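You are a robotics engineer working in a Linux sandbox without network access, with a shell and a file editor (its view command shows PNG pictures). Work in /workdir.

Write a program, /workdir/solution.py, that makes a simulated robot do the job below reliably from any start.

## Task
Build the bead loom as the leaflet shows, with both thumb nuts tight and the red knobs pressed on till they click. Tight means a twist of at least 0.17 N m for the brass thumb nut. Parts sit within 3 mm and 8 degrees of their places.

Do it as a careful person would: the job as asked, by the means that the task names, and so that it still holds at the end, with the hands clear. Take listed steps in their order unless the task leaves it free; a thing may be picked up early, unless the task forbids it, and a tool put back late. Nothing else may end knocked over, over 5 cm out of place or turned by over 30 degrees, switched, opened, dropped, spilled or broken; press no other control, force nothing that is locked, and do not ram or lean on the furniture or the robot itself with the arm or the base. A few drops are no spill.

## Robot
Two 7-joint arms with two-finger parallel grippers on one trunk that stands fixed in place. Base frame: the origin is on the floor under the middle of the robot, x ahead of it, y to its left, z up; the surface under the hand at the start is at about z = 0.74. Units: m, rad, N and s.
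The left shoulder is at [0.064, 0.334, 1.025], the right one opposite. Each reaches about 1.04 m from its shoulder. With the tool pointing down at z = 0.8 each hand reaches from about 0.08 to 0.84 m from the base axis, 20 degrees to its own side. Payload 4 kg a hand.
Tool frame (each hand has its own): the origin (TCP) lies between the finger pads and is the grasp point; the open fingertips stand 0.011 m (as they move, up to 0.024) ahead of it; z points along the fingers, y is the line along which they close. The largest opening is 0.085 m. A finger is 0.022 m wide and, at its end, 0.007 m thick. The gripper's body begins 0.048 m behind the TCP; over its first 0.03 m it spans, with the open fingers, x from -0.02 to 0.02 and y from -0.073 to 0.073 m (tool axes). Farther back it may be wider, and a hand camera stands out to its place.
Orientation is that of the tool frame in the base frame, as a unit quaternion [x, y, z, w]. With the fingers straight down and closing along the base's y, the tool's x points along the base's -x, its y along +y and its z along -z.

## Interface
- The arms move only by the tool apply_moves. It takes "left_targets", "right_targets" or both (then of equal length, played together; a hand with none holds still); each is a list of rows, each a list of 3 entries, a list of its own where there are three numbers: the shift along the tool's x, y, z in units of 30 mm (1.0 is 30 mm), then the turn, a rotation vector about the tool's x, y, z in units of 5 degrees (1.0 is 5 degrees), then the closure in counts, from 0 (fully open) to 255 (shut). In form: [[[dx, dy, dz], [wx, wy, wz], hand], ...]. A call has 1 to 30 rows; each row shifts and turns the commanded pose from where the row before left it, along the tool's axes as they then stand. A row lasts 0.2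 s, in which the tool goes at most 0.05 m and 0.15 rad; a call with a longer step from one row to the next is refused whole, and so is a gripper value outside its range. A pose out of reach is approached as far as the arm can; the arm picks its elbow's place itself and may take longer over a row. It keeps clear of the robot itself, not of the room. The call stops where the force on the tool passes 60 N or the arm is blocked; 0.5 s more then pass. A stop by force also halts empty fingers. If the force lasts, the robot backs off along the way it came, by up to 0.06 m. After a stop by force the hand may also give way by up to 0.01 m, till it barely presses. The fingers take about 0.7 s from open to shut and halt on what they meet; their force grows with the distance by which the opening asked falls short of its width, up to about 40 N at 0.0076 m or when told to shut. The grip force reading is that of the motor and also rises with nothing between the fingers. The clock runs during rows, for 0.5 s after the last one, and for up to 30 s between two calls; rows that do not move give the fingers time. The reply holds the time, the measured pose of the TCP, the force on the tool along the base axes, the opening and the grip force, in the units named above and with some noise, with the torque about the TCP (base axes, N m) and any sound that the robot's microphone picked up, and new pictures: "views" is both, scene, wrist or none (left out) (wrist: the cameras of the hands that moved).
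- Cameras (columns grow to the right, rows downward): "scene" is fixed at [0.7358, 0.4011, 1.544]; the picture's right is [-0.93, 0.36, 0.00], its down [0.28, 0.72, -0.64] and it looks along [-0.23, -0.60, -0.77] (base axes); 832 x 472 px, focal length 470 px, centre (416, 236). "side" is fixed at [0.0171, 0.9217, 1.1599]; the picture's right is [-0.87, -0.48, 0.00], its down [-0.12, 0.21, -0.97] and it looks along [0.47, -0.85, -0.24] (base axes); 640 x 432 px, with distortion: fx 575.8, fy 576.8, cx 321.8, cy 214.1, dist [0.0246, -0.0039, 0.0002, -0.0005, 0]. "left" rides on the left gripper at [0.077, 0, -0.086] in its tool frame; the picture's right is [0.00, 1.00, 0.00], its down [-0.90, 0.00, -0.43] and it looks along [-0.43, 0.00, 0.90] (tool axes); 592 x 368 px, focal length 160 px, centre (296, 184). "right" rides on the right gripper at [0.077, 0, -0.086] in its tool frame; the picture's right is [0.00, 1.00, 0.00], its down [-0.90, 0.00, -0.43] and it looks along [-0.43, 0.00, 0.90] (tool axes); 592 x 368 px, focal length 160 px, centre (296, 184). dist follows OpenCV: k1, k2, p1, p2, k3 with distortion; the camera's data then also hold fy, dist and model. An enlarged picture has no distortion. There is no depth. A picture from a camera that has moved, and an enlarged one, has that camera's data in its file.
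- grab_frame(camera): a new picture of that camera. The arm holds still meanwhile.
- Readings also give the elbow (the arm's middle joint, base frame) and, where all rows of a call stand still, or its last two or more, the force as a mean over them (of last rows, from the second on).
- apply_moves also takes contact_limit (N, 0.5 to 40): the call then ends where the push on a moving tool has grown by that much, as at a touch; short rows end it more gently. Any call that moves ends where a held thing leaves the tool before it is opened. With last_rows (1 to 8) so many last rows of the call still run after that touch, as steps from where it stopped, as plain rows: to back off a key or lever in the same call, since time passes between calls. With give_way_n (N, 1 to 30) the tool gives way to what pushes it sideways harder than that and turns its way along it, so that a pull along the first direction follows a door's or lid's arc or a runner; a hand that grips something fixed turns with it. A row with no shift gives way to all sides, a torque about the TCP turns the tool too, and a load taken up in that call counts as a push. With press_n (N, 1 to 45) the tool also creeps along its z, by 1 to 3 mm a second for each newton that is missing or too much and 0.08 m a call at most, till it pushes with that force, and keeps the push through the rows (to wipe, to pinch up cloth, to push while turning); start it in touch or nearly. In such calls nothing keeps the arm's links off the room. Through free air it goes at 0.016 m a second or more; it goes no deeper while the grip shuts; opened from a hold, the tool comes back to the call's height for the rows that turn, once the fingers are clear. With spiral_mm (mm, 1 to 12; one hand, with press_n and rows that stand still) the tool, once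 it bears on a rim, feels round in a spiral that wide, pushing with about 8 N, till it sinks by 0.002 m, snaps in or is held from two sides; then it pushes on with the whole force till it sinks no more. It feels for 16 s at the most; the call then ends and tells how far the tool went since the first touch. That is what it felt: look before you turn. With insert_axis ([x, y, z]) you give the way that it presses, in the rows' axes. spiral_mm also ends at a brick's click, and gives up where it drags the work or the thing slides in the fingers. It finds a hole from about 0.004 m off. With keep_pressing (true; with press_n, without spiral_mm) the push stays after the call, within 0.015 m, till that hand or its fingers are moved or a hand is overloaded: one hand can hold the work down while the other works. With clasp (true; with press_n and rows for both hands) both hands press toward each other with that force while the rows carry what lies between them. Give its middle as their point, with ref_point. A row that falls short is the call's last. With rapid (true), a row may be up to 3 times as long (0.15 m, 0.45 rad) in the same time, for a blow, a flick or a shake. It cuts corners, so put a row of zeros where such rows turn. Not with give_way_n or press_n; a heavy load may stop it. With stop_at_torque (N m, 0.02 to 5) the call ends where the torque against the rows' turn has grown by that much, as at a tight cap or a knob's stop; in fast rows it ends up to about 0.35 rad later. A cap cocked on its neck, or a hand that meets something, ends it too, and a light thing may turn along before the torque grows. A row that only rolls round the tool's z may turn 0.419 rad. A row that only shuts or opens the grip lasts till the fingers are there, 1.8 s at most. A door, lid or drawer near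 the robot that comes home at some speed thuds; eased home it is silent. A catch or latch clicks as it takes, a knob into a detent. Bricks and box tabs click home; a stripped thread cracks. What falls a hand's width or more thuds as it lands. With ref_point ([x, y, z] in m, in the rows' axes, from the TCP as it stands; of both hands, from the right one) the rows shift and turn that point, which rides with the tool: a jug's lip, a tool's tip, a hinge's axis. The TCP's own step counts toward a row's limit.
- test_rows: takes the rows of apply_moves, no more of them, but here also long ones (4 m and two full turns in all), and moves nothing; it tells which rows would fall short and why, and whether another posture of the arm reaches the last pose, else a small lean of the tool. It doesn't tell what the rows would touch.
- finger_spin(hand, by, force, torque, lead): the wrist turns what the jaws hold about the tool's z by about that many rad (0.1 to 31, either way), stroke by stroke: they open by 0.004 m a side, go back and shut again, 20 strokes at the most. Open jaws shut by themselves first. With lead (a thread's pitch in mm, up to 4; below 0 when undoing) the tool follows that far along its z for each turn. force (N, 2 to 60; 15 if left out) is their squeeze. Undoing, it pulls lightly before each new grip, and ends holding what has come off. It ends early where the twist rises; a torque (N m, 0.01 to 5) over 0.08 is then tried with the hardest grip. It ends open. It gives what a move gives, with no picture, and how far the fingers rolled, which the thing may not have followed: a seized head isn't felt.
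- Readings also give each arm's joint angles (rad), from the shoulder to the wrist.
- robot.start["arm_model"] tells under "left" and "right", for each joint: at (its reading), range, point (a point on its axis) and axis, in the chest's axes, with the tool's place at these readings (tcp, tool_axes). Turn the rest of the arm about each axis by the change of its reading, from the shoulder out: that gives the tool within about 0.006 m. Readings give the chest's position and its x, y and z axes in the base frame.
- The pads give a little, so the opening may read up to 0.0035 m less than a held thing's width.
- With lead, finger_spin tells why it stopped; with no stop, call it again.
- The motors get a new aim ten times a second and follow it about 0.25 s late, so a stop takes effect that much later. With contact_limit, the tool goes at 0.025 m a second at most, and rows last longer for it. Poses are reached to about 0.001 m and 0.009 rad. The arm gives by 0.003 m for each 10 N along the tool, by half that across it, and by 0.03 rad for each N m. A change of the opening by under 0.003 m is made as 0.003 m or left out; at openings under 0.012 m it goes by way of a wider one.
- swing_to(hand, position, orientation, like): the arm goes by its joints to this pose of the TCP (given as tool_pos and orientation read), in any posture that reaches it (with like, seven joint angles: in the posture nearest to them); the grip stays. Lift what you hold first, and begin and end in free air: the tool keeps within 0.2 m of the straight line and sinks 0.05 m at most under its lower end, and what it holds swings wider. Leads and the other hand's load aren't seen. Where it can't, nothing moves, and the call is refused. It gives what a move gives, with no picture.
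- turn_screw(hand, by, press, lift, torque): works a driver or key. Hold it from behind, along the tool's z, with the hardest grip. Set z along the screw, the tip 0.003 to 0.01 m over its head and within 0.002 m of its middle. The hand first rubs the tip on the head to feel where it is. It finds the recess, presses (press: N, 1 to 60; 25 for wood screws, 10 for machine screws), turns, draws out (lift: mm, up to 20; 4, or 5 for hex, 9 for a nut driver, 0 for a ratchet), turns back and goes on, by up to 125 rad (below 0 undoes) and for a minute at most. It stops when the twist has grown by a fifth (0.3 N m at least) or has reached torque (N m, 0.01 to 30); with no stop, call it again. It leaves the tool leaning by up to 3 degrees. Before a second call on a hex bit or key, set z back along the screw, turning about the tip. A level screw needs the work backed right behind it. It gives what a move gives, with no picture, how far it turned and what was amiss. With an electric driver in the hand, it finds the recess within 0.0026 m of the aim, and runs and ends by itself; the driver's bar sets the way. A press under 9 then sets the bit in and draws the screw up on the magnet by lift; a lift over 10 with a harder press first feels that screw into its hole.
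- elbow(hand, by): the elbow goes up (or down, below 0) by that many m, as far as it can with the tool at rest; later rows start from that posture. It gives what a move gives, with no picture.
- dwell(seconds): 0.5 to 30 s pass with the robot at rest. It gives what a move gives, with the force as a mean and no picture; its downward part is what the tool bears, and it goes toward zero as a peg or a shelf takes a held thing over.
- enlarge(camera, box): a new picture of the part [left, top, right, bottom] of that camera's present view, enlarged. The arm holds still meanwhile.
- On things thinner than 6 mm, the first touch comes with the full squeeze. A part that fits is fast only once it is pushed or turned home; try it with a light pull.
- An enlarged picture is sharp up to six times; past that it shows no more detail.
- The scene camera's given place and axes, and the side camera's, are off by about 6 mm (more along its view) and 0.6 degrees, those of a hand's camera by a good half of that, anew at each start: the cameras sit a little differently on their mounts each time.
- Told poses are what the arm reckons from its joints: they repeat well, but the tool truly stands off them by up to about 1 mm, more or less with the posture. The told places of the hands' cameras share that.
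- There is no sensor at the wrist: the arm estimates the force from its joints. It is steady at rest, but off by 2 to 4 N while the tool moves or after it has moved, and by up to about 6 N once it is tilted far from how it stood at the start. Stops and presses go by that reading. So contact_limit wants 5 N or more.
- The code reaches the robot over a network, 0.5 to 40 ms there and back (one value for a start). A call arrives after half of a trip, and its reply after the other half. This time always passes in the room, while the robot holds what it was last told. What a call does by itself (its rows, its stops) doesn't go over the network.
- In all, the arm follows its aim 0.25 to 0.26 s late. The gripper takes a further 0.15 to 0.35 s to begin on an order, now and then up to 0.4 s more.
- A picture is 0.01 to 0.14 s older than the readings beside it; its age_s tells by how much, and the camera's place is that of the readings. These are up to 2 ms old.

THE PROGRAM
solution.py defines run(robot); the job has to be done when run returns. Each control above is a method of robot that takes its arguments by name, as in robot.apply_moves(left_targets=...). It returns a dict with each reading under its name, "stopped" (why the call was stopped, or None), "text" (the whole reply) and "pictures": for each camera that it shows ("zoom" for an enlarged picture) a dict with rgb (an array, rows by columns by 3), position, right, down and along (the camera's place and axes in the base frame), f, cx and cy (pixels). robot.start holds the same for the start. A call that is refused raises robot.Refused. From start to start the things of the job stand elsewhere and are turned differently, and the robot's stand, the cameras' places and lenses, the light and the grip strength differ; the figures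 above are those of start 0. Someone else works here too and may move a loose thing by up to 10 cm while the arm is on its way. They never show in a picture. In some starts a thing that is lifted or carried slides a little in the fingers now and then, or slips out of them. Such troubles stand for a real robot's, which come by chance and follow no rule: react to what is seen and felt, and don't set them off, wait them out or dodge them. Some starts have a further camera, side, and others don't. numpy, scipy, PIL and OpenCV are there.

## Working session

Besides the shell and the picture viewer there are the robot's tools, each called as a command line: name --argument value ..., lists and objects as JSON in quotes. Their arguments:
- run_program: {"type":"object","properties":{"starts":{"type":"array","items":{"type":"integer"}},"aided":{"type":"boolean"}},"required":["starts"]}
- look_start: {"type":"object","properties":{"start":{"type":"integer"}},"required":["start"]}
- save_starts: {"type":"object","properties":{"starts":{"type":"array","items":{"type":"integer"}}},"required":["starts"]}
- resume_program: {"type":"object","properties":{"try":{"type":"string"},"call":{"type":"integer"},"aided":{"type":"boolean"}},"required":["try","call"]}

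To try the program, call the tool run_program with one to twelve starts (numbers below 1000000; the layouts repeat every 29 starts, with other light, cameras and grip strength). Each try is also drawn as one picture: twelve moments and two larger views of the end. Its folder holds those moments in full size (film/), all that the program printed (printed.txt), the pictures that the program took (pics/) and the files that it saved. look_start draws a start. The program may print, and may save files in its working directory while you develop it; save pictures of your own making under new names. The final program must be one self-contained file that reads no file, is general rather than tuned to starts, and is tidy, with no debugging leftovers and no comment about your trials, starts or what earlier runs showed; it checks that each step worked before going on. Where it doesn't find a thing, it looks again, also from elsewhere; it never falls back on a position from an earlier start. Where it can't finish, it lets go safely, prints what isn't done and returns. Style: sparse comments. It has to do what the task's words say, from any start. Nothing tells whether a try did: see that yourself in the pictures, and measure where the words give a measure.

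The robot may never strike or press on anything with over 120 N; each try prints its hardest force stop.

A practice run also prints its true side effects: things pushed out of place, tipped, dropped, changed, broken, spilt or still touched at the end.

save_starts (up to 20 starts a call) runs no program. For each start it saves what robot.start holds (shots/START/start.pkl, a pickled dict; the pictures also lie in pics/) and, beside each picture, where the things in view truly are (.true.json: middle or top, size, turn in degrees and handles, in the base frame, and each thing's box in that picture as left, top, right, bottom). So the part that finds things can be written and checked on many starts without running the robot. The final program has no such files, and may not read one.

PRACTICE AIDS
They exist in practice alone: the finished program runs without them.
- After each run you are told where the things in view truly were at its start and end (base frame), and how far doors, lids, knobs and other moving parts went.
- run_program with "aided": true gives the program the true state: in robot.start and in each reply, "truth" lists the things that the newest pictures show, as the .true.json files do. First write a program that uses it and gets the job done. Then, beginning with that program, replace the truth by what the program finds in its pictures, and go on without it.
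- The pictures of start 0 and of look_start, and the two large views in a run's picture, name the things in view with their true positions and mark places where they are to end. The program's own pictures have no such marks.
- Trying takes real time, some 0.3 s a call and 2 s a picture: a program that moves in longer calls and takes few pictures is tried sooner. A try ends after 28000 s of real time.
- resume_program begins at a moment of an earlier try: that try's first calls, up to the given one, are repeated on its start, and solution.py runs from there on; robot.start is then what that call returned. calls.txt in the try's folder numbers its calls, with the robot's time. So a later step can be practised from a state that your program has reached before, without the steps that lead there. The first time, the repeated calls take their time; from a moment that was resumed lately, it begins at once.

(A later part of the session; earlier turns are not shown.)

```bash
cd /workdir && cat src/h_hands.py
```

```text
# ---------------------------------------------------------------- picking up and putting down

Grasp = collections.namedtuple("Grasp", "cost heading lean along play room")
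# Taken with such a lean, a part can be tipped a quarter turn without the hand meeting the table.
RIGHTING = (0.85, 0.95)


def grasp_pose(thing, heading, lean=0.0, along=0.0):
    if thing.body.slabs or thing.lying:
        heading += wrap(2 * (yaw_of(thing.level_frame()) - heading)) / 2
    R, tip = attitude(heading, lean), fingertip(thing.width)
    if thing.lying:
        low = carry(thing.pose, UP * max(thing.grip, 0.011)) - UP * min(thing.width / 2 - 1.5 * MM, 0.009)
    elif thing.kind in RACK_PLACES:
        return frame(carry(thing.pose, UP * (thing.grip + 0.012)) - R[:, 2] * (tip - 0.012), R)
    else:
        low = thing.middle + along * thing.pose[:3, 0] + UP * (thing.grip - thing.height / 2)
    offset = R @ (-np.clip(0.015 * lean, -0.009, 0.009), 0, tip)
    lowest = min((R @ (x, 0, tip))[2] for x in (-0.011, 0.011))
    return frame((*(low - offset)[:2], low[2] - lowest), R)


def squared(held):
    """A part's pose in the tool frame, once the pads have centred it."""
    return frame(held[:3, 3] * (1, 0, 1), swung(held[:3, :3], held[:3, 2] * (1, 0, 1)))


class Hands(Seeker):
    def grasps(self, arm, thing, leans, relief):
        """The grasps that are in reach and have room. The more room and the less lean, the lower the cost."""
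        headings = HEADINGS
        if thing.body.slabs or thing.lying:
            headings = yaw_of(thing.level_frame()) + np.array([np.pi] if leans is RIGHTING else [np.pi, 0])
        alongs = span(0.03, 0.015) if thing.body.slabs else (0,)
        hands = {play: hand_points(thing.width + play) for play in (0.014, 0.007)[:1 + arm.calibrated]}
        for heading, lean, along in itertools.product(headings, leans, alongs):
            T = grasp_pose(thing, heading, lean, along)
            if arm.reaches(T) and arm.reaches(shifted(T, UP * 0.025)):
                strain = 5 * abs(lean) + 80 * abs(along) + 0.15 * arm.twist(T) ** 2 + 20 * abs(T[:, 1] @ thing.pose[:, 2])
                for play, points in hands.items():
                    room = relief.room(carry(T, points))
                    if room:
                        yield Grasp(0.02 / room + 0.02 / play + strain, heading, lean, along, play, room)

    def useful_grasp(self, thing, relief):
        """The right hand's best grasp for taking the thing to the loom or for standing it up, or None."""
        arm, most = self.right, 0.75 if thing.kind in RACK_PLACES else 0.125 if thing.body.slabs else 0.375
        grasps = self.grasps(arm, thing, span(most, 0.125) if thing.upright else RIGHTING, relief)
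        if thing.body.slabs:
            onto_loom = self.loom.pose @ seat(thing.kind, 0) @ frame(UP * 0.044) @ inv(thing.pose)
            grasps = [grasp for grasp in grasps if arm.reaches(onto_loom @ grasp_pose(thing, *grasp[1:4]))]
        return min(grasps, default=None)

    def any_grasps(self, thing):
        """(arm, grasp) for both hands. The map draws the scenery a little too wide, so at need it is trimmed."""
        for trim in range(3):
            relief = self.relief(thing.underside, thing, trim)
            options = [(arm, grasp) for arm in (self.right, self.left)
                       for grasp in self.grasps(arm, thing, np.arange(-0.7, 0.95, 0.1), relief)]
            if options:
                break
        return options

    def pick(self, arm, thing, grasp):
        def pose(above=0.0):
            return shifted(grasp_pose(thing, *grasp[1:4]), UP * above)

        clear = thing.height - thing.grip + 0.012 if thing.upright else 0.04
        self.travel(arm, pose(max(clear + 0.02, OVER_ALL + 0.02 - pose()[2, 3])))
        if arm.calibrated:
            arm.jaws(OPEN)
            self.inspect(thing.rack or thing, 10)
        arm.jaws(thing.width + grasp.play)
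        if arm.go(pose(clear), 0.02, rest=2, **({"contact_limit": 12} if grasp.room < 0.01 else {})):
            if arm.calibrated:
                self.inspect(thing, 3, 0.35)
            arm.follow(arm.line(pose(clear + 0.005), pose(), 0.004), contact_limit=10)
        short = arm.at[2] - pose()[2, 3] + 1.5 * MM if arm.stopped else 0
        if short > 4 * MM:
            raise Lost(thing)
        arm.settle(pose(short), np.zeros((1, 3)), 0.6 * MM)
        arm.jaws(0)
        if abs(arm.width - thing.width) > 0.004:
            arm.jaws(max(arm.width, thing.width) + grasp.play)
            raise Lost(thing)
        arm.load, thing.in_hand, thing.rack = thing, squared(inv(arm.pose) @ thing.pose), None
        arm.lift(0.025, 0.005)

    def let_go(self, arm):
        thing = arm.load
        arm.load = thing.in_hand = None
        arm.unload()
        arm.jaws(thing.width + 0.01)
        arm.lift(max(thing.height - thing.grip + 0.02, 0.05), 0.012)

    def set_down(self, arm, pose):
        """Lowers the held thing till it, or a fingertip, touches down, and lets go."""
        thing = arm.load
        T = pose @ inv(thing.in_hand)
        self.travel(arm, shifted(T, UP * 0.025))
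        sunk = self.level + MM - carry(T, hand_blocks(thing.width)[0])[:, 2].min()
        if not arm.go(shifted(T, UP * max(0, sunk)), 0.002, contact_limit=10):
            arm.lift(MM)
        thing.pose = pose
        self.let_go(arm)

    def free_spots(self, thing):
        """Places on the bare table in easy reach of the right hand, the roomy and near ones first."""
        room = ndimage.distance_transform_edt(self.heights(thing) == 0) * CELL
        away = norm(GRID_XY - self.right.shoulder[:2], axis=-1)
        cost = norm(GRID_XY - thing.middle[:2], axis=-1) - 8 * np.minimum(room, thing.length / 2 + 0.04)
        free = (self.bare & (room > thing.width / 2 + 0.012) & (away > 0.33) & (away < self.right.reach - 0.04))[::8, ::8]
        return GRID_XY[::8, ::8][free][np.argsort(cost[::8, ::8][free])]

    def landings(self, arm, thing, grasp, tip):
        """(cost, pose) of ways to put the thing down, tipped by that angle, so that the right hand can use it."""
        held = squared(inv(grasp_pose(thing, *grasp[1:4])) @ thing.pose)
        relief = self.relief(TABLE, thing)
        points = np.concatenate([hand_points(thing.width + 0.014), filled(thing.corners(held), 0.008)])
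        for spot in self.free_spots(thing):
            for swing in sorted(span(2.1, 0.35), key=abs):
                R = attitude(arm.bearing(spot) + swing, grasp.lean + tip) @ held[:3, :3]
                level = R[:, 2] * ((0, 0, 1) if abs(R[2, 2]) > 0.7 else (1, 1, 0))
                there = resting(thing.kind, np.append(spot, self.level), swung(R, level))
                T = there.pose @ inv(held)
                if arm.reaches(T) and arm.reaches(shifted(T, UP * 0.025)) and relief.room(carry(T, points)) >= 0.01:
                    onward = self.useful_grasp(there, relief)
                    if onward:
                        yield onward.cost + 0.02 / relief.room(carry(T, points)), there.pose
                        break

    def ferry(self, thing, options, tip=0.0):
        """Moves an awkwardly placed part with one of these (arm, grasp)."""
        for arm, grasp in sorted(options, key=lambda o: o[1].cost + 1.5 * (o[0] is self.left))[:40:4]:
            places = list(itertools.islice(self.landings(arm, thing, grasp, tip), 6))
            if places:
                break
        else:
            return False
        if not arm.calibrated:
            before = thing.middle
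            self.find(thing)
            if norm(thing.middle - before) > 0.015:
                return True
        self.pick(arm, thing, grasp)
        self.set_down(arm, min(places, key=lambda place: round(place[0], 1))[1])
        if not thing.upright:
            self.find(thing)
        return True

    def fingertips_on(self, point, leans=(0,)):
        """The pose with the most room in which the shut right fingers touch the point from above."""
        arm, points = self.right, hand_points(0)
        relief, options = self.relief(point[2]), []
        for heading, lean in itertools.product(HEADINGS, leans):
            T = frame(point, attitude(heading, lean)) @ frame((0.011 * np.sign(lean), 0, -fingertip(0)))
            room = relief.room(carry(T, points))
            if room and arm.reaches(T):
                options.append((0.02 / room + 5 * abs(lean) + 0.15 * arm.twist(T) ** 2, T))
        if not options:
            raise Trouble("the fingertips have no room")
        return min(options, key=lambda o: o[0])[1]

    def drag(self, board):
        """Slides a board over the table with the fingertips, to the nearest place where it can be taken."""
        arm, taken, relief = self.right, self.heights(board) > 0, self.relief(TABLE, board)
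        for length, angle in itertools.product(np.arange(0.025, 0.16, 0.015), (0, 0.5, -0.5, 1, -1, 1.57, -1.57, 3.14)):
            way = -length * attitude(arm.bearing(board.middle) + angle)[:, 0]
            stages = [Thing(board.kind, shifted(board.pose, t * way)) for t in (0.35, 0.7, 1)]
            if not any(taken[stage.footprint() < 0.002].any() for stage in stages) and all(
                    self.useful_grasp(stage, relief) for stage in stages[1:]):
                break
        else:
            return False
        T = self.fingertips_on(carry(board.pose, UP * board.height), np.arange(0, 0.7, 0.1))
        self.travel(arm, shifted(T, UP * 0.14))
        self.inspect(board, 10)
        arm.jaws(0)
        arm.go(shifted(T, UP * 0.006), 0.02)
        if not arm.press(10, 0.012):
            raise Lost(board)
        arm.go(shifted(arm.aim, way), 0.004)
        arm.lift(0.04, 0.006)
        self.note(board, shifted(board.pose, way))
        self.find(board)
        return True

    def fetch(self, kind):
        """Takes a loose part of this kind into the right hand."""
        for _ in range(6):
            options = [(self.useful_grasp(t, self.relief(t.underside, t)), t) for t in self.loose(kind)]
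            grasp, thing = min(options, key=lambda o: o[0].cost if o[0] else np.inf)
            if grasp and (thing.upright or kind in RACK_PLACES):
                return self.pick(self.right, thing, grasp)
            if grasp and self.ferry(thing, [(self.right, grasp)], -np.pi / 2):
                continue
            if thing.body.slabs and self.drag(thing):
                continue
            if thing.rack or not self.ferry(thing, self.any_grasps(thing)):
                break
        raise Trouble(f"the {thing.name} cannot be picked up")
```

```bash
cd /workdir && cat src/i_build.py; ls -la runs/030_start3; tail -20 runs/030_start3/log.txt | cut -c1-250; tail -5 runs/030_start3/calls.txt | cut -c1-200
```

```text
# ---------------------------------------------------------------- putting together

TIGHT = 0.26
PITCH = 1 * MM
HOLD_DOWN = 7.5 * MM
TRIES = 9
SHIFTS = (0.0, 0.03, -0.03)


class Builder(Hands):
    def measure_held(self):
        """Finds how the part sits in the fingers, where it may have slid down or turned."""
        arm, thing = self.right, self.right.load
        pose, most = arm.pose @ thing.in_hand, min((thing.height - thing.grip) / MM - 2, 30)
        pads = frame(carry(arm.pose, UP * 0.014), attitude(tilt_and_heading(arm.pose)[1]))
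        shots = [arm.look([thing.corners(pose), thing.corners(pose) - UP * most * MM / 2], 0.012)]
        steps = [sweep(span(1.2, 0.3), span(1.5, 0.3)), sweep(y=span(1.5, 0.3), z=np.arange(2.5, most, 0.5))]
        pose = search(thing.body, pose, shots, np.concatenate(steps), about=pads)
        pose, share, _ = fit(thing.body, pose, shots, (1, 1, 0.15, 3, 1, 10), about=pads)
        if share < 0.6:
            turned = search(thing.body, pose, shots, sweep(span(8, 0.8), z=span(8, 1), pitch=span(200, 20)), about=pads)
            turned, better, _ = fit(thing.body, turned, shots, (3, 1, 3, 3, 30, 10), about=pads)
            pose = turned if better > share + 0.15 else pose
        thing.in_hand = inv(arm.pose) @ pose

    def measure_loom(self, x):
        """Finds the loom again, from the stretch of its upper board round x."""
        arm, board = self.right, self.top_side()
        x = np.clip(x, -0.08, 0.08)
        stretches = [(x - 0.055, x + 0.055)] if abs(x) > 0.05 else [(-0.13, -0.03), (0.03, 0.13)]
        shots = [arm.look(carry(board.pose, list(itertools.product(xs, (-0.028, 0.028), (0.012,)))), 0.01)
                 for xs in stretches]
        screens, about = self.screens(board), board.pose @ frame((x, 0, 0))
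        pose = search(board.body, board.pose, shots, sweep(span(6, 0.75), span(6, 0.75), yaw=span(50, 10)), screens, about)
        pose, share, _ = fit(board.body, pose, shots, (5, 5, 0.15, 0.2, 0.2, 30), screens, about)
        if share < 0.42:
            raise Lost(board)
        self.note(board, pose)
        return shots

    def sight(self, kind, place):
        """The place in the base frame, from a close look at the hole, bolt or axle that the part has to meet."""
        arm, mouth, pose = self.right, MOUTHS[kind], self.loom.pose @ frame((*place[:2, 3], 0))
        top = SEATS[kind][1] * MM
        spots = [(end * ROLLER[0] * MM, 0, top - 0.03) for end in ENDS] if kind == "plain" else [(0, 0, top)]
        shots = [arm.look(carry(pose, spot), 0.035) for spot in spots]
        screens = [(arm.load.body, arm.pose @ arm.load.in_hand)]
        seen = search(mouth, pose, shots, sweep(span(2, 0.25), span(2, 0.25)), screens)
        seen, share, _ = fit(mouth, seen, shots, (1, 1, 0.01, 0.01, 0.01, 5), screens, reaches=(4, 2))
        return (seen if share > 0.5 else pose) @ inv(pose) @ self.loom.pose @ place

    def placing(self, place):
        """The held part's seat on the loom, turned so that the hand has the most room there."""
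        arm, thing = self.right, self.right.load
        relief, points = self.relief(TABLE + place[2, 3]), hand_points(thing.width + 0.01)
        options = []
        for yaw in (0,) if thing.body.slabs else HEADINGS:
            T = self.loom.pose @ place @ flat(0, 0, 0, yaw) @ inv(thing.in_hand)
            if arm.reaches(T) and arm.reaches(shifted(T, UP * (SEATS[thing.kind][1] * MM + 0.01 - place[2, 3]))):
                options.append((0.02 / (relief.room(carry(T, points)) + 1e-4) + 0.1 * arm.twist(T) ** 2
                                + 0.2 * norm(turn_of(T[:3, :3] @ arm.pose[:3, :3].T)), yaw))
        if not options:
            raise Trouble(f"the {thing.name}'s place is out of reach")
        return place @ flat(0, 0, 0, min(options)[1])

    def line_up(self, place):
        """Brings the held part's foot just over its place, and gives that place in the base frame."""
        arm, thing = self.right, self.right.load
        mouth = SEATS[thing.kind][1] * MM - place[2, 3]

        def hand(target, above):
            return shifted(target, UP * above) @ inv(thing.in_hand)

        high = OVER_ALL - TABLE - place[2, 3]
        over = hand(self.loom.pose @ place, high)
        asides = [end * 0.115 * over[:3, 1] for end in ENDS] if thing.body.slabs else [
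            -(0.05 + 0.17 * min(0, over[2, 0])) * over[:3, 0]]
        self.travel(arm, min((shifted(over, aside * (1, 1, 0)) for aside in asides),
                             key=lambda T: abs(arm.stretch(T) - 0.45)))
        self.measure_held()
        self.measure_loom(place[0, 3])
        if not thing.body.slabs:
            back = -0.08 * max(0, over[2, 0] + 0.06) * unit(over[:3, 0] * (1, 1, 0))
            arm.go(shifted(hand(self.loom.pose @ place, high), back))
            arm.go(shifted(hand(self.loom.pose @ place, mouth + 0.035), back), 0.02, rest=2)
        target = self.sight(thing.kind, place)
        arm.go(hand(target, mouth + 0.025), 0.02, rest=2)
        self.measure_held()
        tips = [(end * ROLLER[0] * MM, 0, 0) for end in ENDS] if thing.body.slabs else [(0, 0, 0)]
        arm.settle(hand(target, mouth + 0.004), carry(thing.in_hand, tips))
        return target

    def standoff(self, target):
        """How far the held part's underside is above its home, at its highest."""
        thing = self.right.load
        ends = [(end * ROLLER[0] * MM * len(thing.body.slabs), 0, 0) for end in ENDS]
        return carry(inv(target) @ self.right.pose @ thing.in_hand, ends)[:, 2].max()

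    def slide_home(self, target):
        """Lowers the held part in short pushes, and feels round in a spiral wherever it catches."""
        arm, thing = self.right, self.right.load
        near, snags = SEATS[thing.kind][3] * MM, 0
        for _ in range(20):
            left = self.standoff(target)
            if 0.045 < left < 0.1 and arm.lift(0.01 - left, 0.005, contact_limit=15):
                continue
            arm.lift(-np.clip(left + 0.003, 0.003, 0.008), 1.2 * MM, rest=1)
            if arm.at[2] - arm.aim[2, 3] < 1.8 * MM and self.standoff(target) > -0.008:
                continue
            arm.unload()
            if self.standoff(target) < near or snags == 3:
                break
            snags += 1
            arm.follow([], 3, press_n=10, spiral_mm=2 + snags, insert_axis=(-arm.aim[2, :3]).tolist())
            if left - self.standoff(target) < 0.002 and snags > 1:
                break
        if not -0.002 < self.standoff(target) < near:
            self.measure_held()
        return -0.007 < self.standoff(target) < near + MM

    def review(self):
        """Checks that no hole for a comb or roller shows dark and empty."""
        self.hover_across(self.loom.pose, 0.2, 0.077)
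        self.right.jaws(OPEN)
        angles = np.linspace(0, 2 * np.pi, 16)
        ring = 0.013 * np.stack([np.cos(angles), np.sin(angles), 0 * angles], 1)
        for kind, (end, shot) in itertools.product(("comb", "roller"), zip(ENDS, self.measure_loom(0))):
            mouth = self.loom.pose @ seat(kind, end) @ frame(UP * 0.011)
            hole, wood = (shot.colours(shot.project(carry(mouth, P)))[:, 0] for P in (0.12 * ring, ring))
            if hole.mean() < 0.45 * np.median(wood):
                self.find(self.seated(kind, end))
                if not self.seated(kind, end):
                    raise Trouble(f"a {kind} has left its hole")
                self.seated(kind, end).done = True

    def put_on(self, kind, end):
        arm = self.right
        if not arm.load:
            if kind == "plain":
                self.review()
            self.fetch(kind)
        thing, place = arm.load, self.placing(seat(kind, end))
        target = self.line_up(place)
        if not self.slide_home(target):
            arm.lift(SEATS[kind][1] * MM + 0.01 - place[2, 3] - self.standoff(target), 0.003)
            raise Trouble(f"the {thing.name} does not go home")
        thing.seat, thing.pose = place, self.loom.pose @ place
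        self.let_go(arm)
        return thing

    def free_swing(self, nut):
        """The widest range of headings through which the hand can turn the nut."""
        arm, relief, points = self.right, self.relief(TABLE + nut.seat[2, 3] + 0.027), hand_points(nut.width + 0.01)
        headings = arm.bearing(nut.middle) + span(2.35, 0.094)
        free = [relief.room(carry(grasp_pose(nut, heading), points)) >= 0.01 for heading in headings]
        labels, count = ndimage.label(free)
        if not count:
            raise Trouble("the hand has no room to turn the thumb nut")
        widest = headings[labels == 1 + np.bincount(labels)[1:].argmax()]
        return widest[0], widest[-1]

    def measure_nut(self, nut):
        """Finds the nut on its bolt, and gives its height over the plain side."""
        arm = self.right
        self.measure_loom(nut.seat[0, 3])
        home, shots = self.loom.pose @ nut.seat, [arm.look(nut.corners(), 0.015)]
        pose = search(nut.body, home, shots, sweep(span(1, 0.25), span(1, 0.25), np.arange(-1, 11, 0.3)))
        nut.pose, share, _ = fit(nut.body, pose, shots, (0.5, 0.5, 1, 0.1, 0.1, 0.1))
        if share < 0.3:
            raise Lost(nut)
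        return nut.pose[2, 3] - home[2, 3]

    def try_twist(self):
        """Turns the gripped nut on a little, and gives the twist with which it resists."""
        arm = self.right
        arm.follow([], 4)
        idle, loaded = [arm.torque[2]], []
        arm.lift(-HOLD_DOWN, 0.003)
        while len(loaded) < 2 or (len(loaded) < 5 and min(loaded[-2:]) - idle[0] < TIGHT):
            arm.spin(0.035, 0.02, rest=3)
            loaded.append(arm.torque[2])
        arm.follow([arm.pose @ flat(0, 0, 0, -0.005)], 4)
        return np.mean(loaded[-2:]) - np.mean(idle + [arm.torque[2]])

    def turned_along(self, nut):
        """How far the loom has turned with the nut since it was last seen."""
        board, shots = self.top_side(), [self.right.glance()]
        before, screens = board.pose, self.screens(board)
        pose = search(board.body, before, shots, sweep(span(2, 1), span(2, 1), yaw=np.arange(-1600, 60, 12)),
                      screens, nut.pose)
        self.note(board, fit(board.body, pose, shots, ON_TABLE, screens, nut.pose, (3, 2))[0])
        return wrap(yaw_of(before) - yaw_of(board.pose))

    def stroke(self, nut, angle):
        """Turns the gripped nut near its seat, pressing so that the loom stays put. True once it is tight."""
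        arm, axis = self.right, self.right.aim[:2, 3]
        while angle > 0.3:
            start = arm.pose
            arm.follow([frame((*axis, arm.at[2] - HOLD_DOWN), attitude(yaw_of(start)))], 1)
            arm.spin(min(angle - 0.2, 1.5), 0.1, stop_at_torque=TIGHT)
            felt = arm.stopped
            dragged = self.turned_along(nut) > 0.04
            twist = self.try_twist() if felt or dragged else 0
            if twist > (0.6 if dragged else 0.85) * TIGHT:
                return True
            angle -= max(wrap(yaw_of(start) - yaw_of(arm.pose)), 0.1)
        return False

    def tighten(self, nut):
        arm, (last, first) = self.right, self.free_swing(nut)
        nut.pose = shifted(self.loom.pose @ nut.seat, UP * 0.007)
        self.travel(arm, shifted(grasp_pose(nut, first), UP * 0.025))
        arm.jaws(nut.width + 0.01)
        gap, advance, tight = self.measure_nut(nut), PITCH * (first - last) / (2 * np.pi), False
        grip = grasp_pose(nut, first)
        for count in range(1, int(0.012 / advance)):
            drift = grasp_pose(nut, first)[:3, 3] - grip[:3, 3]
            grip = shifted(grip, drift if norm(drift[:2]) > 2.5 * MM else UP * drift[2])
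            arm.go(shifted(grip, UP * MM), 0.006, rest=1)
            arm.jaws(0)
            if abs(arm.width - nut.width) > 0.004:
                raise Lost(nut)
            if gap - advance > 0.7 * MM:
                arm.lift(-HOLD_DOWN / 2, 0.003)
                arm.spin(first - last, 0.3)
            else:
                tight = self.stroke(nut, first - last)
            arm.unload()
            arm.jaws(nut.width + 0.01)
            arm.spin(0.1 - (first + 0.1 - yaw_of(arm.aim)) % (2 * np.pi), 0.41)
            gap, nut.pose = gap - advance, shifted(nut.pose, -UP * np.clip(gap, 0, advance))
            if tight or count % 3 == 0:
                arm.lift(0.025, 0.01, rest=2)
                gap = self.measure_nut(nut)
            if tight and gap < 1.2 * MM:
                return
        raise Trouble("the thumb nut does not get tight")

    def press_on(self, knob):
        """Presses the knob with the shut fingers till it clicks."""
        arm, clicks = self.right, self.right.clicks
        home = self.fingertips_on(carry(self.loom.pose @ knob.seat, UP * knob.height))
        self.travel(arm, shifted(home, UP * 0.04))
        arm.jaws(0)
        arm.go(shifted(home, UP * 0.007), 0.01, rest=1)
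        arm.press(53, 0.012, until=lambda: arm.clicks > clicks)
        arm.go(shifted(home, UP * 0.04), 0.006)
        if arm.clicks == clicks:
            self.measure_loom(knob.seat[0, 3])
            raise Lost(knob)

    def step(self, kind, end):
        clicks = self.right.clicks
        thing = self.seated(kind, end) or self.put_on(kind, end)
        if kind == "nut":
            self.tighten(thing)
        if kind == "knob" and self.right.clicks == clicks:
            self.press_on(thing)
        thing.done = True

    def take_in(self, trouble):
        """Marks what went astray."""
        arm = self.busy
        if isinstance(trouble, Slipped):
            thing = arm.load
            thing.lost, thing.pose = True, arm.pose @ thing.in_hand
            arm.load = thing.in_hand = None
        if isinstance(trouble, Lost):
            trouble.thing.lost = (trouble.thing.rack or trouble.thing).lost = True

    def get_clear(self, keep):
        """Frees and raises the hand at work. It puts back what it holds, unless that is the kind to keep."""
        arm = self.busy
        if not arm.load and arm.closure == 255 and arm.width > 0.005:
            arm.unload()
            arm.jaws(arm.width + 0.01)
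        arm.lift(np.clip(OVER_ALL + 0.02 - arm.at[2], 0, 0.1), 0.01)
        if arm.load and (arm.load.kind != keep or arm is self.left):
            self.set_down(arm, arm.load.pose)

    def prepare(self):
        self.park(self.right)
        for shift in SHIFTS:
            try:
                return self.take_stock(shift)
            except Trouble as error:
                trouble = error
        raise trouble

    def undone(self):
        return [step for step in STEPS if not (self.seated(*step) and self.seated(*step).done)]

    def assemble(self):
        failures, trouble = collections.Counter(), None
        while self.undone():
            step = self.undone()[0]
            if failures[step] == TRIES:
                raise Trouble(str(trouble))
            try:
                if trouble:
                    regrip = failures[step] % 3 == 2 and step[0] not in RACK_PLACES
                    self.get_clear(None if regrip else step[0])
                self.find_lost(step[0], SHIFTS[failures[step] // 2 % len(SHIFTS)])
                self.step(*step)
                trouble = None
            except (Trouble, self.robot.Refused) as error:
                trouble = error
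                failures[step] += 1
                self.take_in(trouble)

    def finish(self):
        self.get_clear(None)
        self.park(self.busy)


def run(robot):
    builder = Builder(robot)
    try:
        builder.prepare()
        builder.assemble()
    except (Trouble, robot.Refused) as trouble:
        print(f"Stopped: {trouble}. Not done:", ", ".join(NAMES.get(kind, kind) for kind, _ in builder.undone()))
    try:
        builder.finish()
    except (Trouble, robot.Refused) as trouble:
        print(f"The hand is not parked: {trouble}.")
total 2428
drwxr-xr-x  4 agent agent    4096 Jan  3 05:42 .
drwxr-xr-x 62 agent agent    4096 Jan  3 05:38 ..
-rw-r--r--  1 agent agent    1128 Jan  1  1970 calls.txt
-rw-r--r--  1 agent agent   51661 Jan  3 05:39 dbg_000_x_c35.jpg
-rw-r--r--  1 agent agent   49093 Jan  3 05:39 dbg_001_x_c35.jpg
-rw-r--r--  1 agent agent   49753 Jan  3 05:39 dbg_002_x_c37.jpg
-rw-r--r--  1 agent agent   46789 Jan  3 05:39 dbg_003_x_c37.jpg
-rw-r--r--  1 agent agent   89900 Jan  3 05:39 dbg_004_bolted_c40.jpg
-rw-r--r--  1 agent agent   89525 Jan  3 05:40 dbg_005_bolted_c43.jpg
-rw-r--r--  1 agent agent   94918 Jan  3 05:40 dbg_006_bolted_c46.jpg
-rw-r--r--  1 agent agent   95203 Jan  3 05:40 dbg_007_bolted_c49.jpg
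-rw-r--r--  1 agent agent   89155 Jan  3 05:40 dbg_008_bolted_c52.jpg
-rw-r--r--  1 agent agent   97899 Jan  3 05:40 dbg_009_x_c55.jpg
drwxr-xr-x  2 agent agent    4096 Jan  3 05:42 film
-rw-r--r--  1 agent agent 1589251 Jan  1  1970 film.png
-rw-r--r--  1 agent agent    1668 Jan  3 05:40 log.txt
drwxr-xr-x  2 agent agent    4096 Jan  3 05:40 pics
-rw-r--r--  1 agent agent       0 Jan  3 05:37 printed.txt
-rw-r--r--  1 agent agent   96473 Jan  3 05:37 solution.py
[2]   scan 0
[2]    park left
[33]   read_side [ 665.  -292.5  740. ] yaw 91.2 ax [0. 0.]
[33]    hover_across [ 665.  -292.5  740. ] yaw 91.2 ax [0. 0.] 0.24 0.04
[35]    fit x #0 share 1.00 n 220 [ 654.4 -287.9  744.5] yaw 91.7 ax [0. 0.] d [ 0.32 -0.01 -1.49] [ 0.  0. -7.]
[35]    fit x #1 share 1.00 n 74 [ 654.2 -287.6  744.8] yaw -88.3 ax [0. 0.] d [-0.29 -0.14  0.24] [-0. -0. -0.]
[35]    -> plain[ 654. -288.  746.]
[35]   read_side [ 485. -285.  740.] yaw 69.4 ax [0. 0.]
[35]    hover_across [ 485. -285.  740.] yaw 69.4 ax [0. 0.] 0.24 0.04
[37]    fit x #2 share 0.90 n 220 [ 473.4 -276.7  746.7] yaw 68.9 ax [-0.  0.] d [-2.38  1.73 -5.27] [-0.  0.  6.]
[37]    fit x #3 share 0.50 n 74 [ 473.  -277.3  747.1] yaw 68.9 ax [-0.  0.] d [-0.7   0.13  0.41] [-0. -0.  0.]
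[37]    -> bolted[ 473. -277.  746.]
[37]   calibrate bolted[ 473. -277.  746.]
[40]    fit bolted #4 share 0.97 n 317 [ 485.2 -282.7  745. ] yaw 69.0 ax [0. 2.] d [ 0.23 -0.1   0.04] [-1.  2.  1.]
[43]    fit bolted #5 share 0.98 n 348 [ 478.7 -284.9  742.5] yaw 68.8 ax [1. 5.] d [-0.19  0.11  0.5 ] [-1.  5. -1.]
[46]    fit bolted #6 share 1.00 n 337 [ 474.7 -280.6  744.4] yaw 68.9 ax [3. 5.] d [ 0.39 -0.08  0.4 ] [ 1.  5. -0.]
[49]    fit bolted #7 share 0.98 n 375 [ 474.6 -275.7  745.9] yaw 69.0 ax [3. 1.] d [-0.11  0.28 -0.11] [2. 2. 2.]
[52]    fit bolted #8 share 0.99 n 327 [ 476.9 -270.2  744.9] yaw 68.9 ax [ 0. -2.] d [-0.09  0.08 -0.07] [ 1. -2.  1.]
[55]    fit x #9 share 1.00 n 120 [ 421.3 -247.   930.1] yaw -84.3 ax [ 2. -1.] d [-0.01 -0.05 -0.09] [ 0. -0.  2.]
[55]    mount [-1.42 -6.15  2.73] [ 7.42 -6.88  0.05]
51 85.1 s enlarge
52 85.2 s enlarge
53 87.5 s apply_moves
54 87.5 s enlarge
55 87.5 s enlarge
```

```bash
cd /workdir && cat src/d_fit.py; cat tmp/load.py tmp/stock.py; ls -la --time-style=full-iso runs/030_start*/log.txt runs/030_start*/printed.txt | cut -c20-; free -m; cat /sys/fs/cgroup/memory.max /sys/fs/cgroup/memory.events /sys/fs/cgroup/memory.peak 2>&1; dmesg 2>&1 | tail -5
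```

```text
# ---------------------------------------------------------------- shapes and edge fitting

ON_TABLE = (5, 5, 0.15, 0.3, 0.3, 30)
ASKEW = (5, 5, 5, 100, 100, 100)


class Body:
    """A part made of upright cylinders (x, y, r, z0, z1, material), slabs (length, width, z0, z1, material)
    and holes (x, y, r, z, material). Given in mm, with the origin under its middle."""

    def __init__(self, cylinders=(), slabs=(), holes=()):
        self.cylinders, self.slabs, self.holes = (
            [tuple(v * MM for v in item[:-1]) + item[-1:] for item in items] for items in (cylinders, slabs, holes))

    def hides(self, eye, P):
        """Which points lie behind the body, seen from the eye."""
        ray = P - eye
        ray[np.abs(ray) < 1e-9] = 1e-9
        hidden = np.zeros(len(P), bool)
        slack = 0.15 * MM

        def between(axis, low, high):
            return np.sort([(low + slack - eye[axis]) / ray[:, axis], (high - slack - eye[axis]) / ray[:, axis]], 0)

        for x, y, r, z0, z1, _ in self.cylinders:
            start = eye[:2] - (x, y)
            a, b = (ray[:, :2] ** 2).sum(1), ray[:, :2] @ start
            root = np.sqrt(np.maximum(b * b - a * (start @ start - (r - slack) ** 2), 0))
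            enter, leave = between(2, z0, z1)
            hidden |= np.maximum(enter, (-b - root) / a).clip(0) < np.minimum(leave, (root - b) / a).clip(None, 1)
        for length, width, z0, z1, _ in self.slabs:
            spans = np.array([between(0, -length / 2, length / 2), between(1, -width / 2, width / 2),
                              between(2, z0, z1)])
            hidden |= spans[:, 0].max(0).clip(0) < spans[:, 1].min(0).clip(None, 1)
        return hidden

    def outline(self, eye):
        """Visible edge points with their tangents, the way out of the material, and the material."""
        edges = []

        def add(P, along, out, material):
            edges.append((P, np.broadcast_to(along, P.shape), np.broadcast_to(out, P.shape),
                          np.full(len(P), material)))

        def spokes(r):
            angle = np.linspace(0, 2 * np.pi, int(24 + r / (0.25 * MM)), endpoint=False)
            return np.stack([np.cos(angle), np.sin(angle), 0 * angle], 1)

        for x, y, r, z0, z1, material in self.cylinders:
            out = spokes(r)
            P = out * r + (x, y, 0)
            facing = ((eye - P) * out).sum(1) > 0
            for z, keep in ((z1, facing != (eye[2] > z1)), (z0, facing != (eye[2] < z0))):
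                add(P[keep] + UP * z, np.cross(UP, out[keep]), out[keep] + UP * np.sign(2 * z - z0 - z1), material)
            away = np.array([eye[0] - x, eye[1] - y, 0])
            if norm(away) > r:
                steep = norm(away) / norm(eye - (x, y, z1))
                heights = np.linspace(z0, z1, int((z1 - z0) * steep / (0.8 * MM)) + 2)[1:-1]
                for side in (-1, 1):
                    out = turn(UP * side * np.arccos(r / norm(away))) @ unit(away)
                    add(out * r + (x, y, 0) + heights[:, None] * UP, UP, out, material)
        for length, width, z0, z1, material in self.slabs:
            for out in np.array([(1.0, 0, 0), (-1, 0, 0), (0, 1, 0), (0, -1, 0)]):
                reach, span = (length / 2, width / 2) if out[0] else (width / 2, length / 2)
                along = np.cross(UP, out)
                steps = np.linspace(7 * MM - span, span - 7 * MM, 24 if out[0] else int(span / (1.5 * MM)))
                P = out * reach + steps[:, None] * along
                add(P + UP * z1, along, out, material)
                if eye @ out - reach > 0.25 * (eye[2] - z1):
                    add(P[::3] + UP * z0, along, out, material)
        for x, y, r, z, material in self.holes:
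            out = spokes(r)
            add(out * r + (x, y, z), np.cross(UP, out), -out, material)
        P, along, out, material = (np.concatenate(column) for column in zip(*edges))
        seen = ~self.hides(eye, P)
        return P[seen], along[seen], out[seen], material[seen]


class Pads:
    """The grey front faces of the open fingers' pads, in the tool frame."""
    FACES = [np.array([(11, 49.15, -26), (11, 49.15, 7.4), (11, 44.05, 7.4), (11, 44.05, -26)]) * (MM, side * MM, MM)
             for side in (-1, 1)]

    def outline(self, eye):
        edges = [(p + t * (q - p), unit(q - p), p + q - 2 * face.mean(0))
                 for face in self.FACES for p, q in zip(face, face[1:]) for t in np.linspace(0.15, 0.85, 20)]
        return *np.array(edges).transpose(1, 0, 2), np.full(len(edges), "steel")


class Trace:
    """A body's outline at some pose in one shot. screens: (body, pose) of what may stand in front of it."""

    def __init__(self, shot, body, pose, screens=()):
        P, along, out, material = body.outline(carry(inv(pose), shot.eye))
        uv = shot.project(carry(pose, P))
        tangent = unit(shot.project(carry(pose, P + 1e-5 * along)) - uv)
        normal = tangent[:, ::-1] * (1, -1)
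        normal *= np.sign(((shot.project(carry(pose, P + 1e-5 * out)) - uv) * normal).sum(1))[:, None]
        seen = shot.shows(uv, 6)
        for screen, at in screens:
            seen &= ~screen.hides(carry(inv(at), shot.eye), carry(inv(at) @ pose, P))
        self.shot, self.P, self.uv = shot, P[seen], uv[seen]
        self.normal, self.material, self.in_view = normal[seen], material[seen], seen.mean()

    def fitting(self, colours):
        match = np.zeros(colours.shape[:-1])
        for material in set(self.material):
            own = self.material == material
            match[own] = likeness(colours[own], self.shot.arm.white, material)
        return match

    def rate(self, poses):
        """Summed edge evidence for each of the poses."""
        view = inv(self.shot.pose) @ poses
        uv = self.shot.pixels(np.einsum("kij,nj->nki", view[:, :3, :3], self.P) + view[:, :3, 3])
        inner, outer = (self.shot.smooth[at[..., 1], at[..., 0]] for at in (
            np.clip(np.rint(uv + side * 2.2 * self.normal[:, None]), 0, self.shot.size - 1).astype(int)
            for side in (-1, 1)))
        contrast = norm(inner - outer, axis=-1)
        return (contrast / (contrast + 20) * (0.3 + 0.7 * self.fitting(inner))).sum(0)

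    def snap(self, reach):
        """Finds the picture's edge within reach pixels of each outline point."""
        steps = np.arange(-reach - 2.5, reach + 2.51, 0.5)
        profile = self.shot.colours(self.uv[:, None] + steps[:, None] * self.normal[:, None])
        slope = norm(profile[:, 6:-2] - profile[:, 2:-6], axis=-1)
        left, mid, right = slope[:, :-2], slope[:, 1:-1], slope[:, 2:]
        steps = steps[5:-5]
        merit = (mid / (mid + 15) * (0.4 + 0.6 * self.fitting(profile[:, :-10]))
                 * (1 - 0.4 * (steps / reach) ** 2) * ((mid >= left) & (mid > right) & (mid > 4)))
        at = np.arange(len(merit)), merit.argmax(1)
        fine = 0.25 * (right[at] - left[at]) / np.maximum(2 * mid[at] - left[at] - right[at], 1e-3)
        self.edge = self.uv + (steps[at[1]] + fine.clip(-0.25, 0.25))[:, None] * self.normal
        self.weight = (merit[at] > 0) * mid[at] / (mid[at] + 8)
        return self

    def miss(self, pose):
        return ((self.shot.project(carry(pose, self.P)) - self.edge) * self.normal).sum(1)

    def found(self, pose):
        slack = max(1, 0.2 * MM * self.shot.f / norm(self.shot.eye - carry(pose, self.P.mean(0))))
        return (np.abs(self.miss(pose)) < slack) * ramp(self.weight, 0.35, 0.55)

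    def weeded(self, pose):
        self.weight = self.weight * (np.abs(self.miss(pose)) < 1)
        return self


def solve(miss, weight, x, spread, width):
    """Robust least squares; x is held to zero by the given spreads."""
    for _ in range(5):
        r = miss(x)
        J = np.stack([(miss(x + d) - r) / 1e-6 for d in 1e-6 * np.eye(len(x))], 1) * spread
        w = weight * np.maximum(1 - (r / width) ** 2, 0) ** 2
        x = x - spread * np.linalg.solve(J.T @ (J * w[:, None]) + np.eye(len(x)), J.T @ (w * r) + x / spread)
    return x


def search(body, pose, shots, steps, screens=(), about=None):
    """The best of the poses that the steps lead to: shifts and turns in the frame about, else in the body's."""
    about = pose if about is None else about
    poses = np.tile(np.eye(4), (len(steps), 1, 1))
    poses[:, :3, 3], poses[:, :3, :3] = steps[:, :3], turn(steps[:, 3:])
    poses = about @ poses @ inv(about) @ pose
    traces = [Trace(shot, body, pose, screens) for shot in shots]
    score = np.concatenate([sum(t.rate(poses[i:i + 500]) for t in traces) for i in range(0, len(poses), 500)])
    return poses[score.argmax()] if score.any() else pose


def span(reach, pitch):
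    return np.arange(-reach, reach + pitch / 2, pitch)


def sweep(x=(0,), y=(0,), z=(0,), roll=(0,), pitch=(0,), yaw=(0,)):
    """All combinations of these shifts (mm) and turns (mrad)."""
    return np.array(list(itertools.product(x, y, z, roll, pitch, yaw))) * MM


def fit(body, pose, shots, spread, screens=(), about=None, reaches=(6, 3, 2)):
    """Draws the body's outline onto the edges. Gives the pose, the share of the outline found, the traces."""
    about = pose if about is None else about
    x, spread, rest = np.zeros(6), np.asarray(spread) * MM, inv(about) @ pose
    for reach in reaches:
        traces = [Trace(shot, body, nudged(about, x) @ rest, screens) for shot in shots]
        traces = [t.snap(reach) for t in traces if len(t.P) > 8]
        if not traces:
            return pose, 0.0, []

        def miss(step):
            at = nudged(about, step) @ rest
            return np.concatenate([t.miss(at) for t in traces])

        weight = np.concatenate([t.weight for t in traces])
        x = solve(miss, weight, x, spread, 1.2 * reach)
    pose = nudged(about, x) @ rest
    return pose, float(np.concatenate([t.found(pose) for t in traces]).mean()), traces


def firmness(pose, traces):
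    """The share of the outline found, counting the edges that run in the direction where it is least."""
    if not traces:
        return 0.0
    normal, found = np.concatenate([t.normal for t in traces]), np.concatenate([t.found(pose) for t in traces])
    return np.linalg.eigvals(np.linalg.solve(normal.T @ normal + 5 * np.eye(2), (normal.T * found) @ normal)).real.min()


def fit_mount(arm, pose, traces, pads=()):
    """Finds where the camera truly sits on the hand, from one board seen from many sides and from the pads."""
    def miss(x):
        arm.mount = nudged(np.eye(4), x[:6])
        at = nudged(pose, x[6:])
        return np.concatenate([t.miss(at) for t in traces] + [t.miss(t.shot.tool) for t in pads])

    weight = np.concatenate([0.02 * t.weight for t in traces] + [0.2 * t.weight for t in pads])
    x = np.zeros(12)
    for width in (200, 30, 8):
        x = solve(miss, weight, x, np.array([3, 3, 5, 6, 6, 6, 20, 20, 1, 0.3, 0.3, 50]) * MM, width)
    return nudged(pose, x[6:]), float(np.percentile(np.abs(miss(x))[weight > 0], 90))


import glob,pickle,sys,time
sys.path.append('/workdir/tmp')
from tile import tile
for f in sorted(glob.glob('/workdir/src/[a-y]_*.py')): exec(compile(open(f).read(),f,'exec'))
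np.set_printoptions(suppress=True,linewidth=200,precision=3)
class FA:
    def __init__(s): s.mount=np.eye(4);s.calibrated=False;s.width=0.0852;s.white=np.ones(3)
def loadsv(f):
    V,T,C=pickle.load(open(f,'rb'));a=FA();S=[];Z=[]
    for p,R,q,c in V: a.pose=frame(p,R);S.append(Shot(c,a))
    for p,R,q,c,zs in C: a.pose=frame(p,R);Z.append([Shot(z,a) for z in zs])
    return a,S,T,Z
import json
def runshots(run, kind='right', first=1, count=14):
    st=pickle.load(open('/workdir/shots/0/start.pkl','rb')); p=st['pictures']['right']
    a=FA(); a.pose=frame(st['right_tool_pos'],Rotation.from_quat(st['right_orientation']).as_matrix()); a.white=np.full(3,190.)
    cam=inv(a.pose)@Shot(p,a).told; S=[]
    for f in sorted(glob.glob(f'/workdir/runs/{run}/pics/*_{kind}.json'),key=lambda f:int(f.split('/')[-1].split('_')[0]))[first:first+count]:
        c=json.load(open(f)); c['rgb']=cv2.imread(f[:-4]+'png')[...,::-1]
        a.pose=Shot(c,a).told@inv(cam); S.append(Shot(c,a))
    return a,S
def fitshots(rec):
    S=[]
    for d in rec['shots']:
        a=FA(); a.mount,a.white,a.width,a.pose,a.calibrated=d['mount'],d['white'],d['width'],d['tool'],True
        T=d['told']; S.append(Shot(dict(rgb=cv2.imdecode(d['jpg'],1),f=d['f'],cx=d['centre'][0]+.5,cy=d['centre'][1]+.5,position=T[:3,3],right=T[:3,0],down=T[:3,1],along=T[:3,2]),a))
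    return S
exec(open('tmp/st.py').read())
from lay import truth
for r in sys.argv[1:]:
    b=restore(None,f'runs/{r}/state_*_prepare.pkl'); a,S=runshots(r); a.mount=b.right.mount; a.white=b.right.white
    sv=Survey(S); T=truth(int(r.split('start')[1])%29); H=ndimage.grey_closing(sv.heights(),9); o=[]
    for kind,colour in COLOURS.items():
        found=[(score,*sv.refine(Thing(kind,pose))) for score,pose in sv.rounds(colour,SIZES[kind][0]/2,SIZES[kind][1])]
        o.append(kind)
        for s,m,p in sorted(found,key=lambda f:-f[0]*f[1])[:4]:
            ok=min(norm(p[:2,3]-t['centre'][:2]) for t in T if kind in t['name'])<.012
            if ok or s*m>.05: o.append('%s%.2f,%.2f,h%d'%('*' if ok else '',s,m,H[cell(p[:2,3])]*1000))
    print(r[4:],*o,flush=True)
agent 43440 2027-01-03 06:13:44.984316049 +0000 runs/030_start10/log.txt
agent    67 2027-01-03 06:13:47.718872554 +0000 runs/030_start10/printed.txt
agent 44533 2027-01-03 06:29:20.727230314 +0000 runs/030_start17/log.txt
agent    64 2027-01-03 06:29:23.066912006 +0000 runs/030_start17/printed.txt
agent 41514 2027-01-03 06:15:32.149625100 +0000 runs/030_start18/log.txt
agent    58 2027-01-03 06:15:34.858877073 +0000 runs/030_start18/printed.txt
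agent 43070 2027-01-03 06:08:44.818859779 +0000 runs/030_start19/log.txt
agent   611 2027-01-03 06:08:47.162859877 +0000 runs/030_start19/printed.txt
agent 37965 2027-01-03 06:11:00.665093889 +0000 runs/030_start20/log.txt
agent    68 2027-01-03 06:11:03.470865627 +0000 runs/030_start20/printed.txt
agent 30458 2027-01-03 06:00:29.430838884 +0000 runs/030_start21/log.txt
agent   318 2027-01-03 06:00:29.438838884 +0000 runs/030_start21/printed.txt
agent 36679 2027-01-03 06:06:45.999102838 +0000 runs/030_start23/log.txt
agent    70 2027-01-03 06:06:48.102854856 +0000 runs/030_start23/printed.txt
agent 36919 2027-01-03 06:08:29.228354443 +0000 runs/030_start27/log.txt
agent    63 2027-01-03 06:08:32.254859249 +0000 runs/030_start27/printed.txt
agent  1668 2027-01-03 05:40:39.642788701 +0000 runs/030_start3/log.txt
agent     0 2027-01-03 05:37:39.722469614 +0000 runs/030_start3/printed.txt
agent 43125 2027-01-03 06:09:36.990861979 +0000 runs/030_start4/log.txt
agent   110 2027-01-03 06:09:39.490862085 +0000 runs/030_start4/printed.txt
agent 38506 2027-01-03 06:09:03.187802223 +0000 runs/030_start7/log.txt
agent    16 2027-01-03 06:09:05.494860651 +0000 runs/030_start7/printed.txt
agent 38059 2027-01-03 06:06:02.118852916 +0000 runs/030_start9/log.txt
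agent    66 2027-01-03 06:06:04.766853028 +0000 runs/030_start9/printed.txt
               total        used        free      shared  buff/cache   available
Mem:            3984         353        3417          13         445        3631
Swap:              0           0           0
cat: /sys/fs/cgroup/memory.max: No such file or directory
cat: /sys/fs/cgroup/memory.events: No such file or directory
cat: /sys/fs/cgroup/memory.peak: No such file or directory
bash: line 301: dmesg: command not found
```

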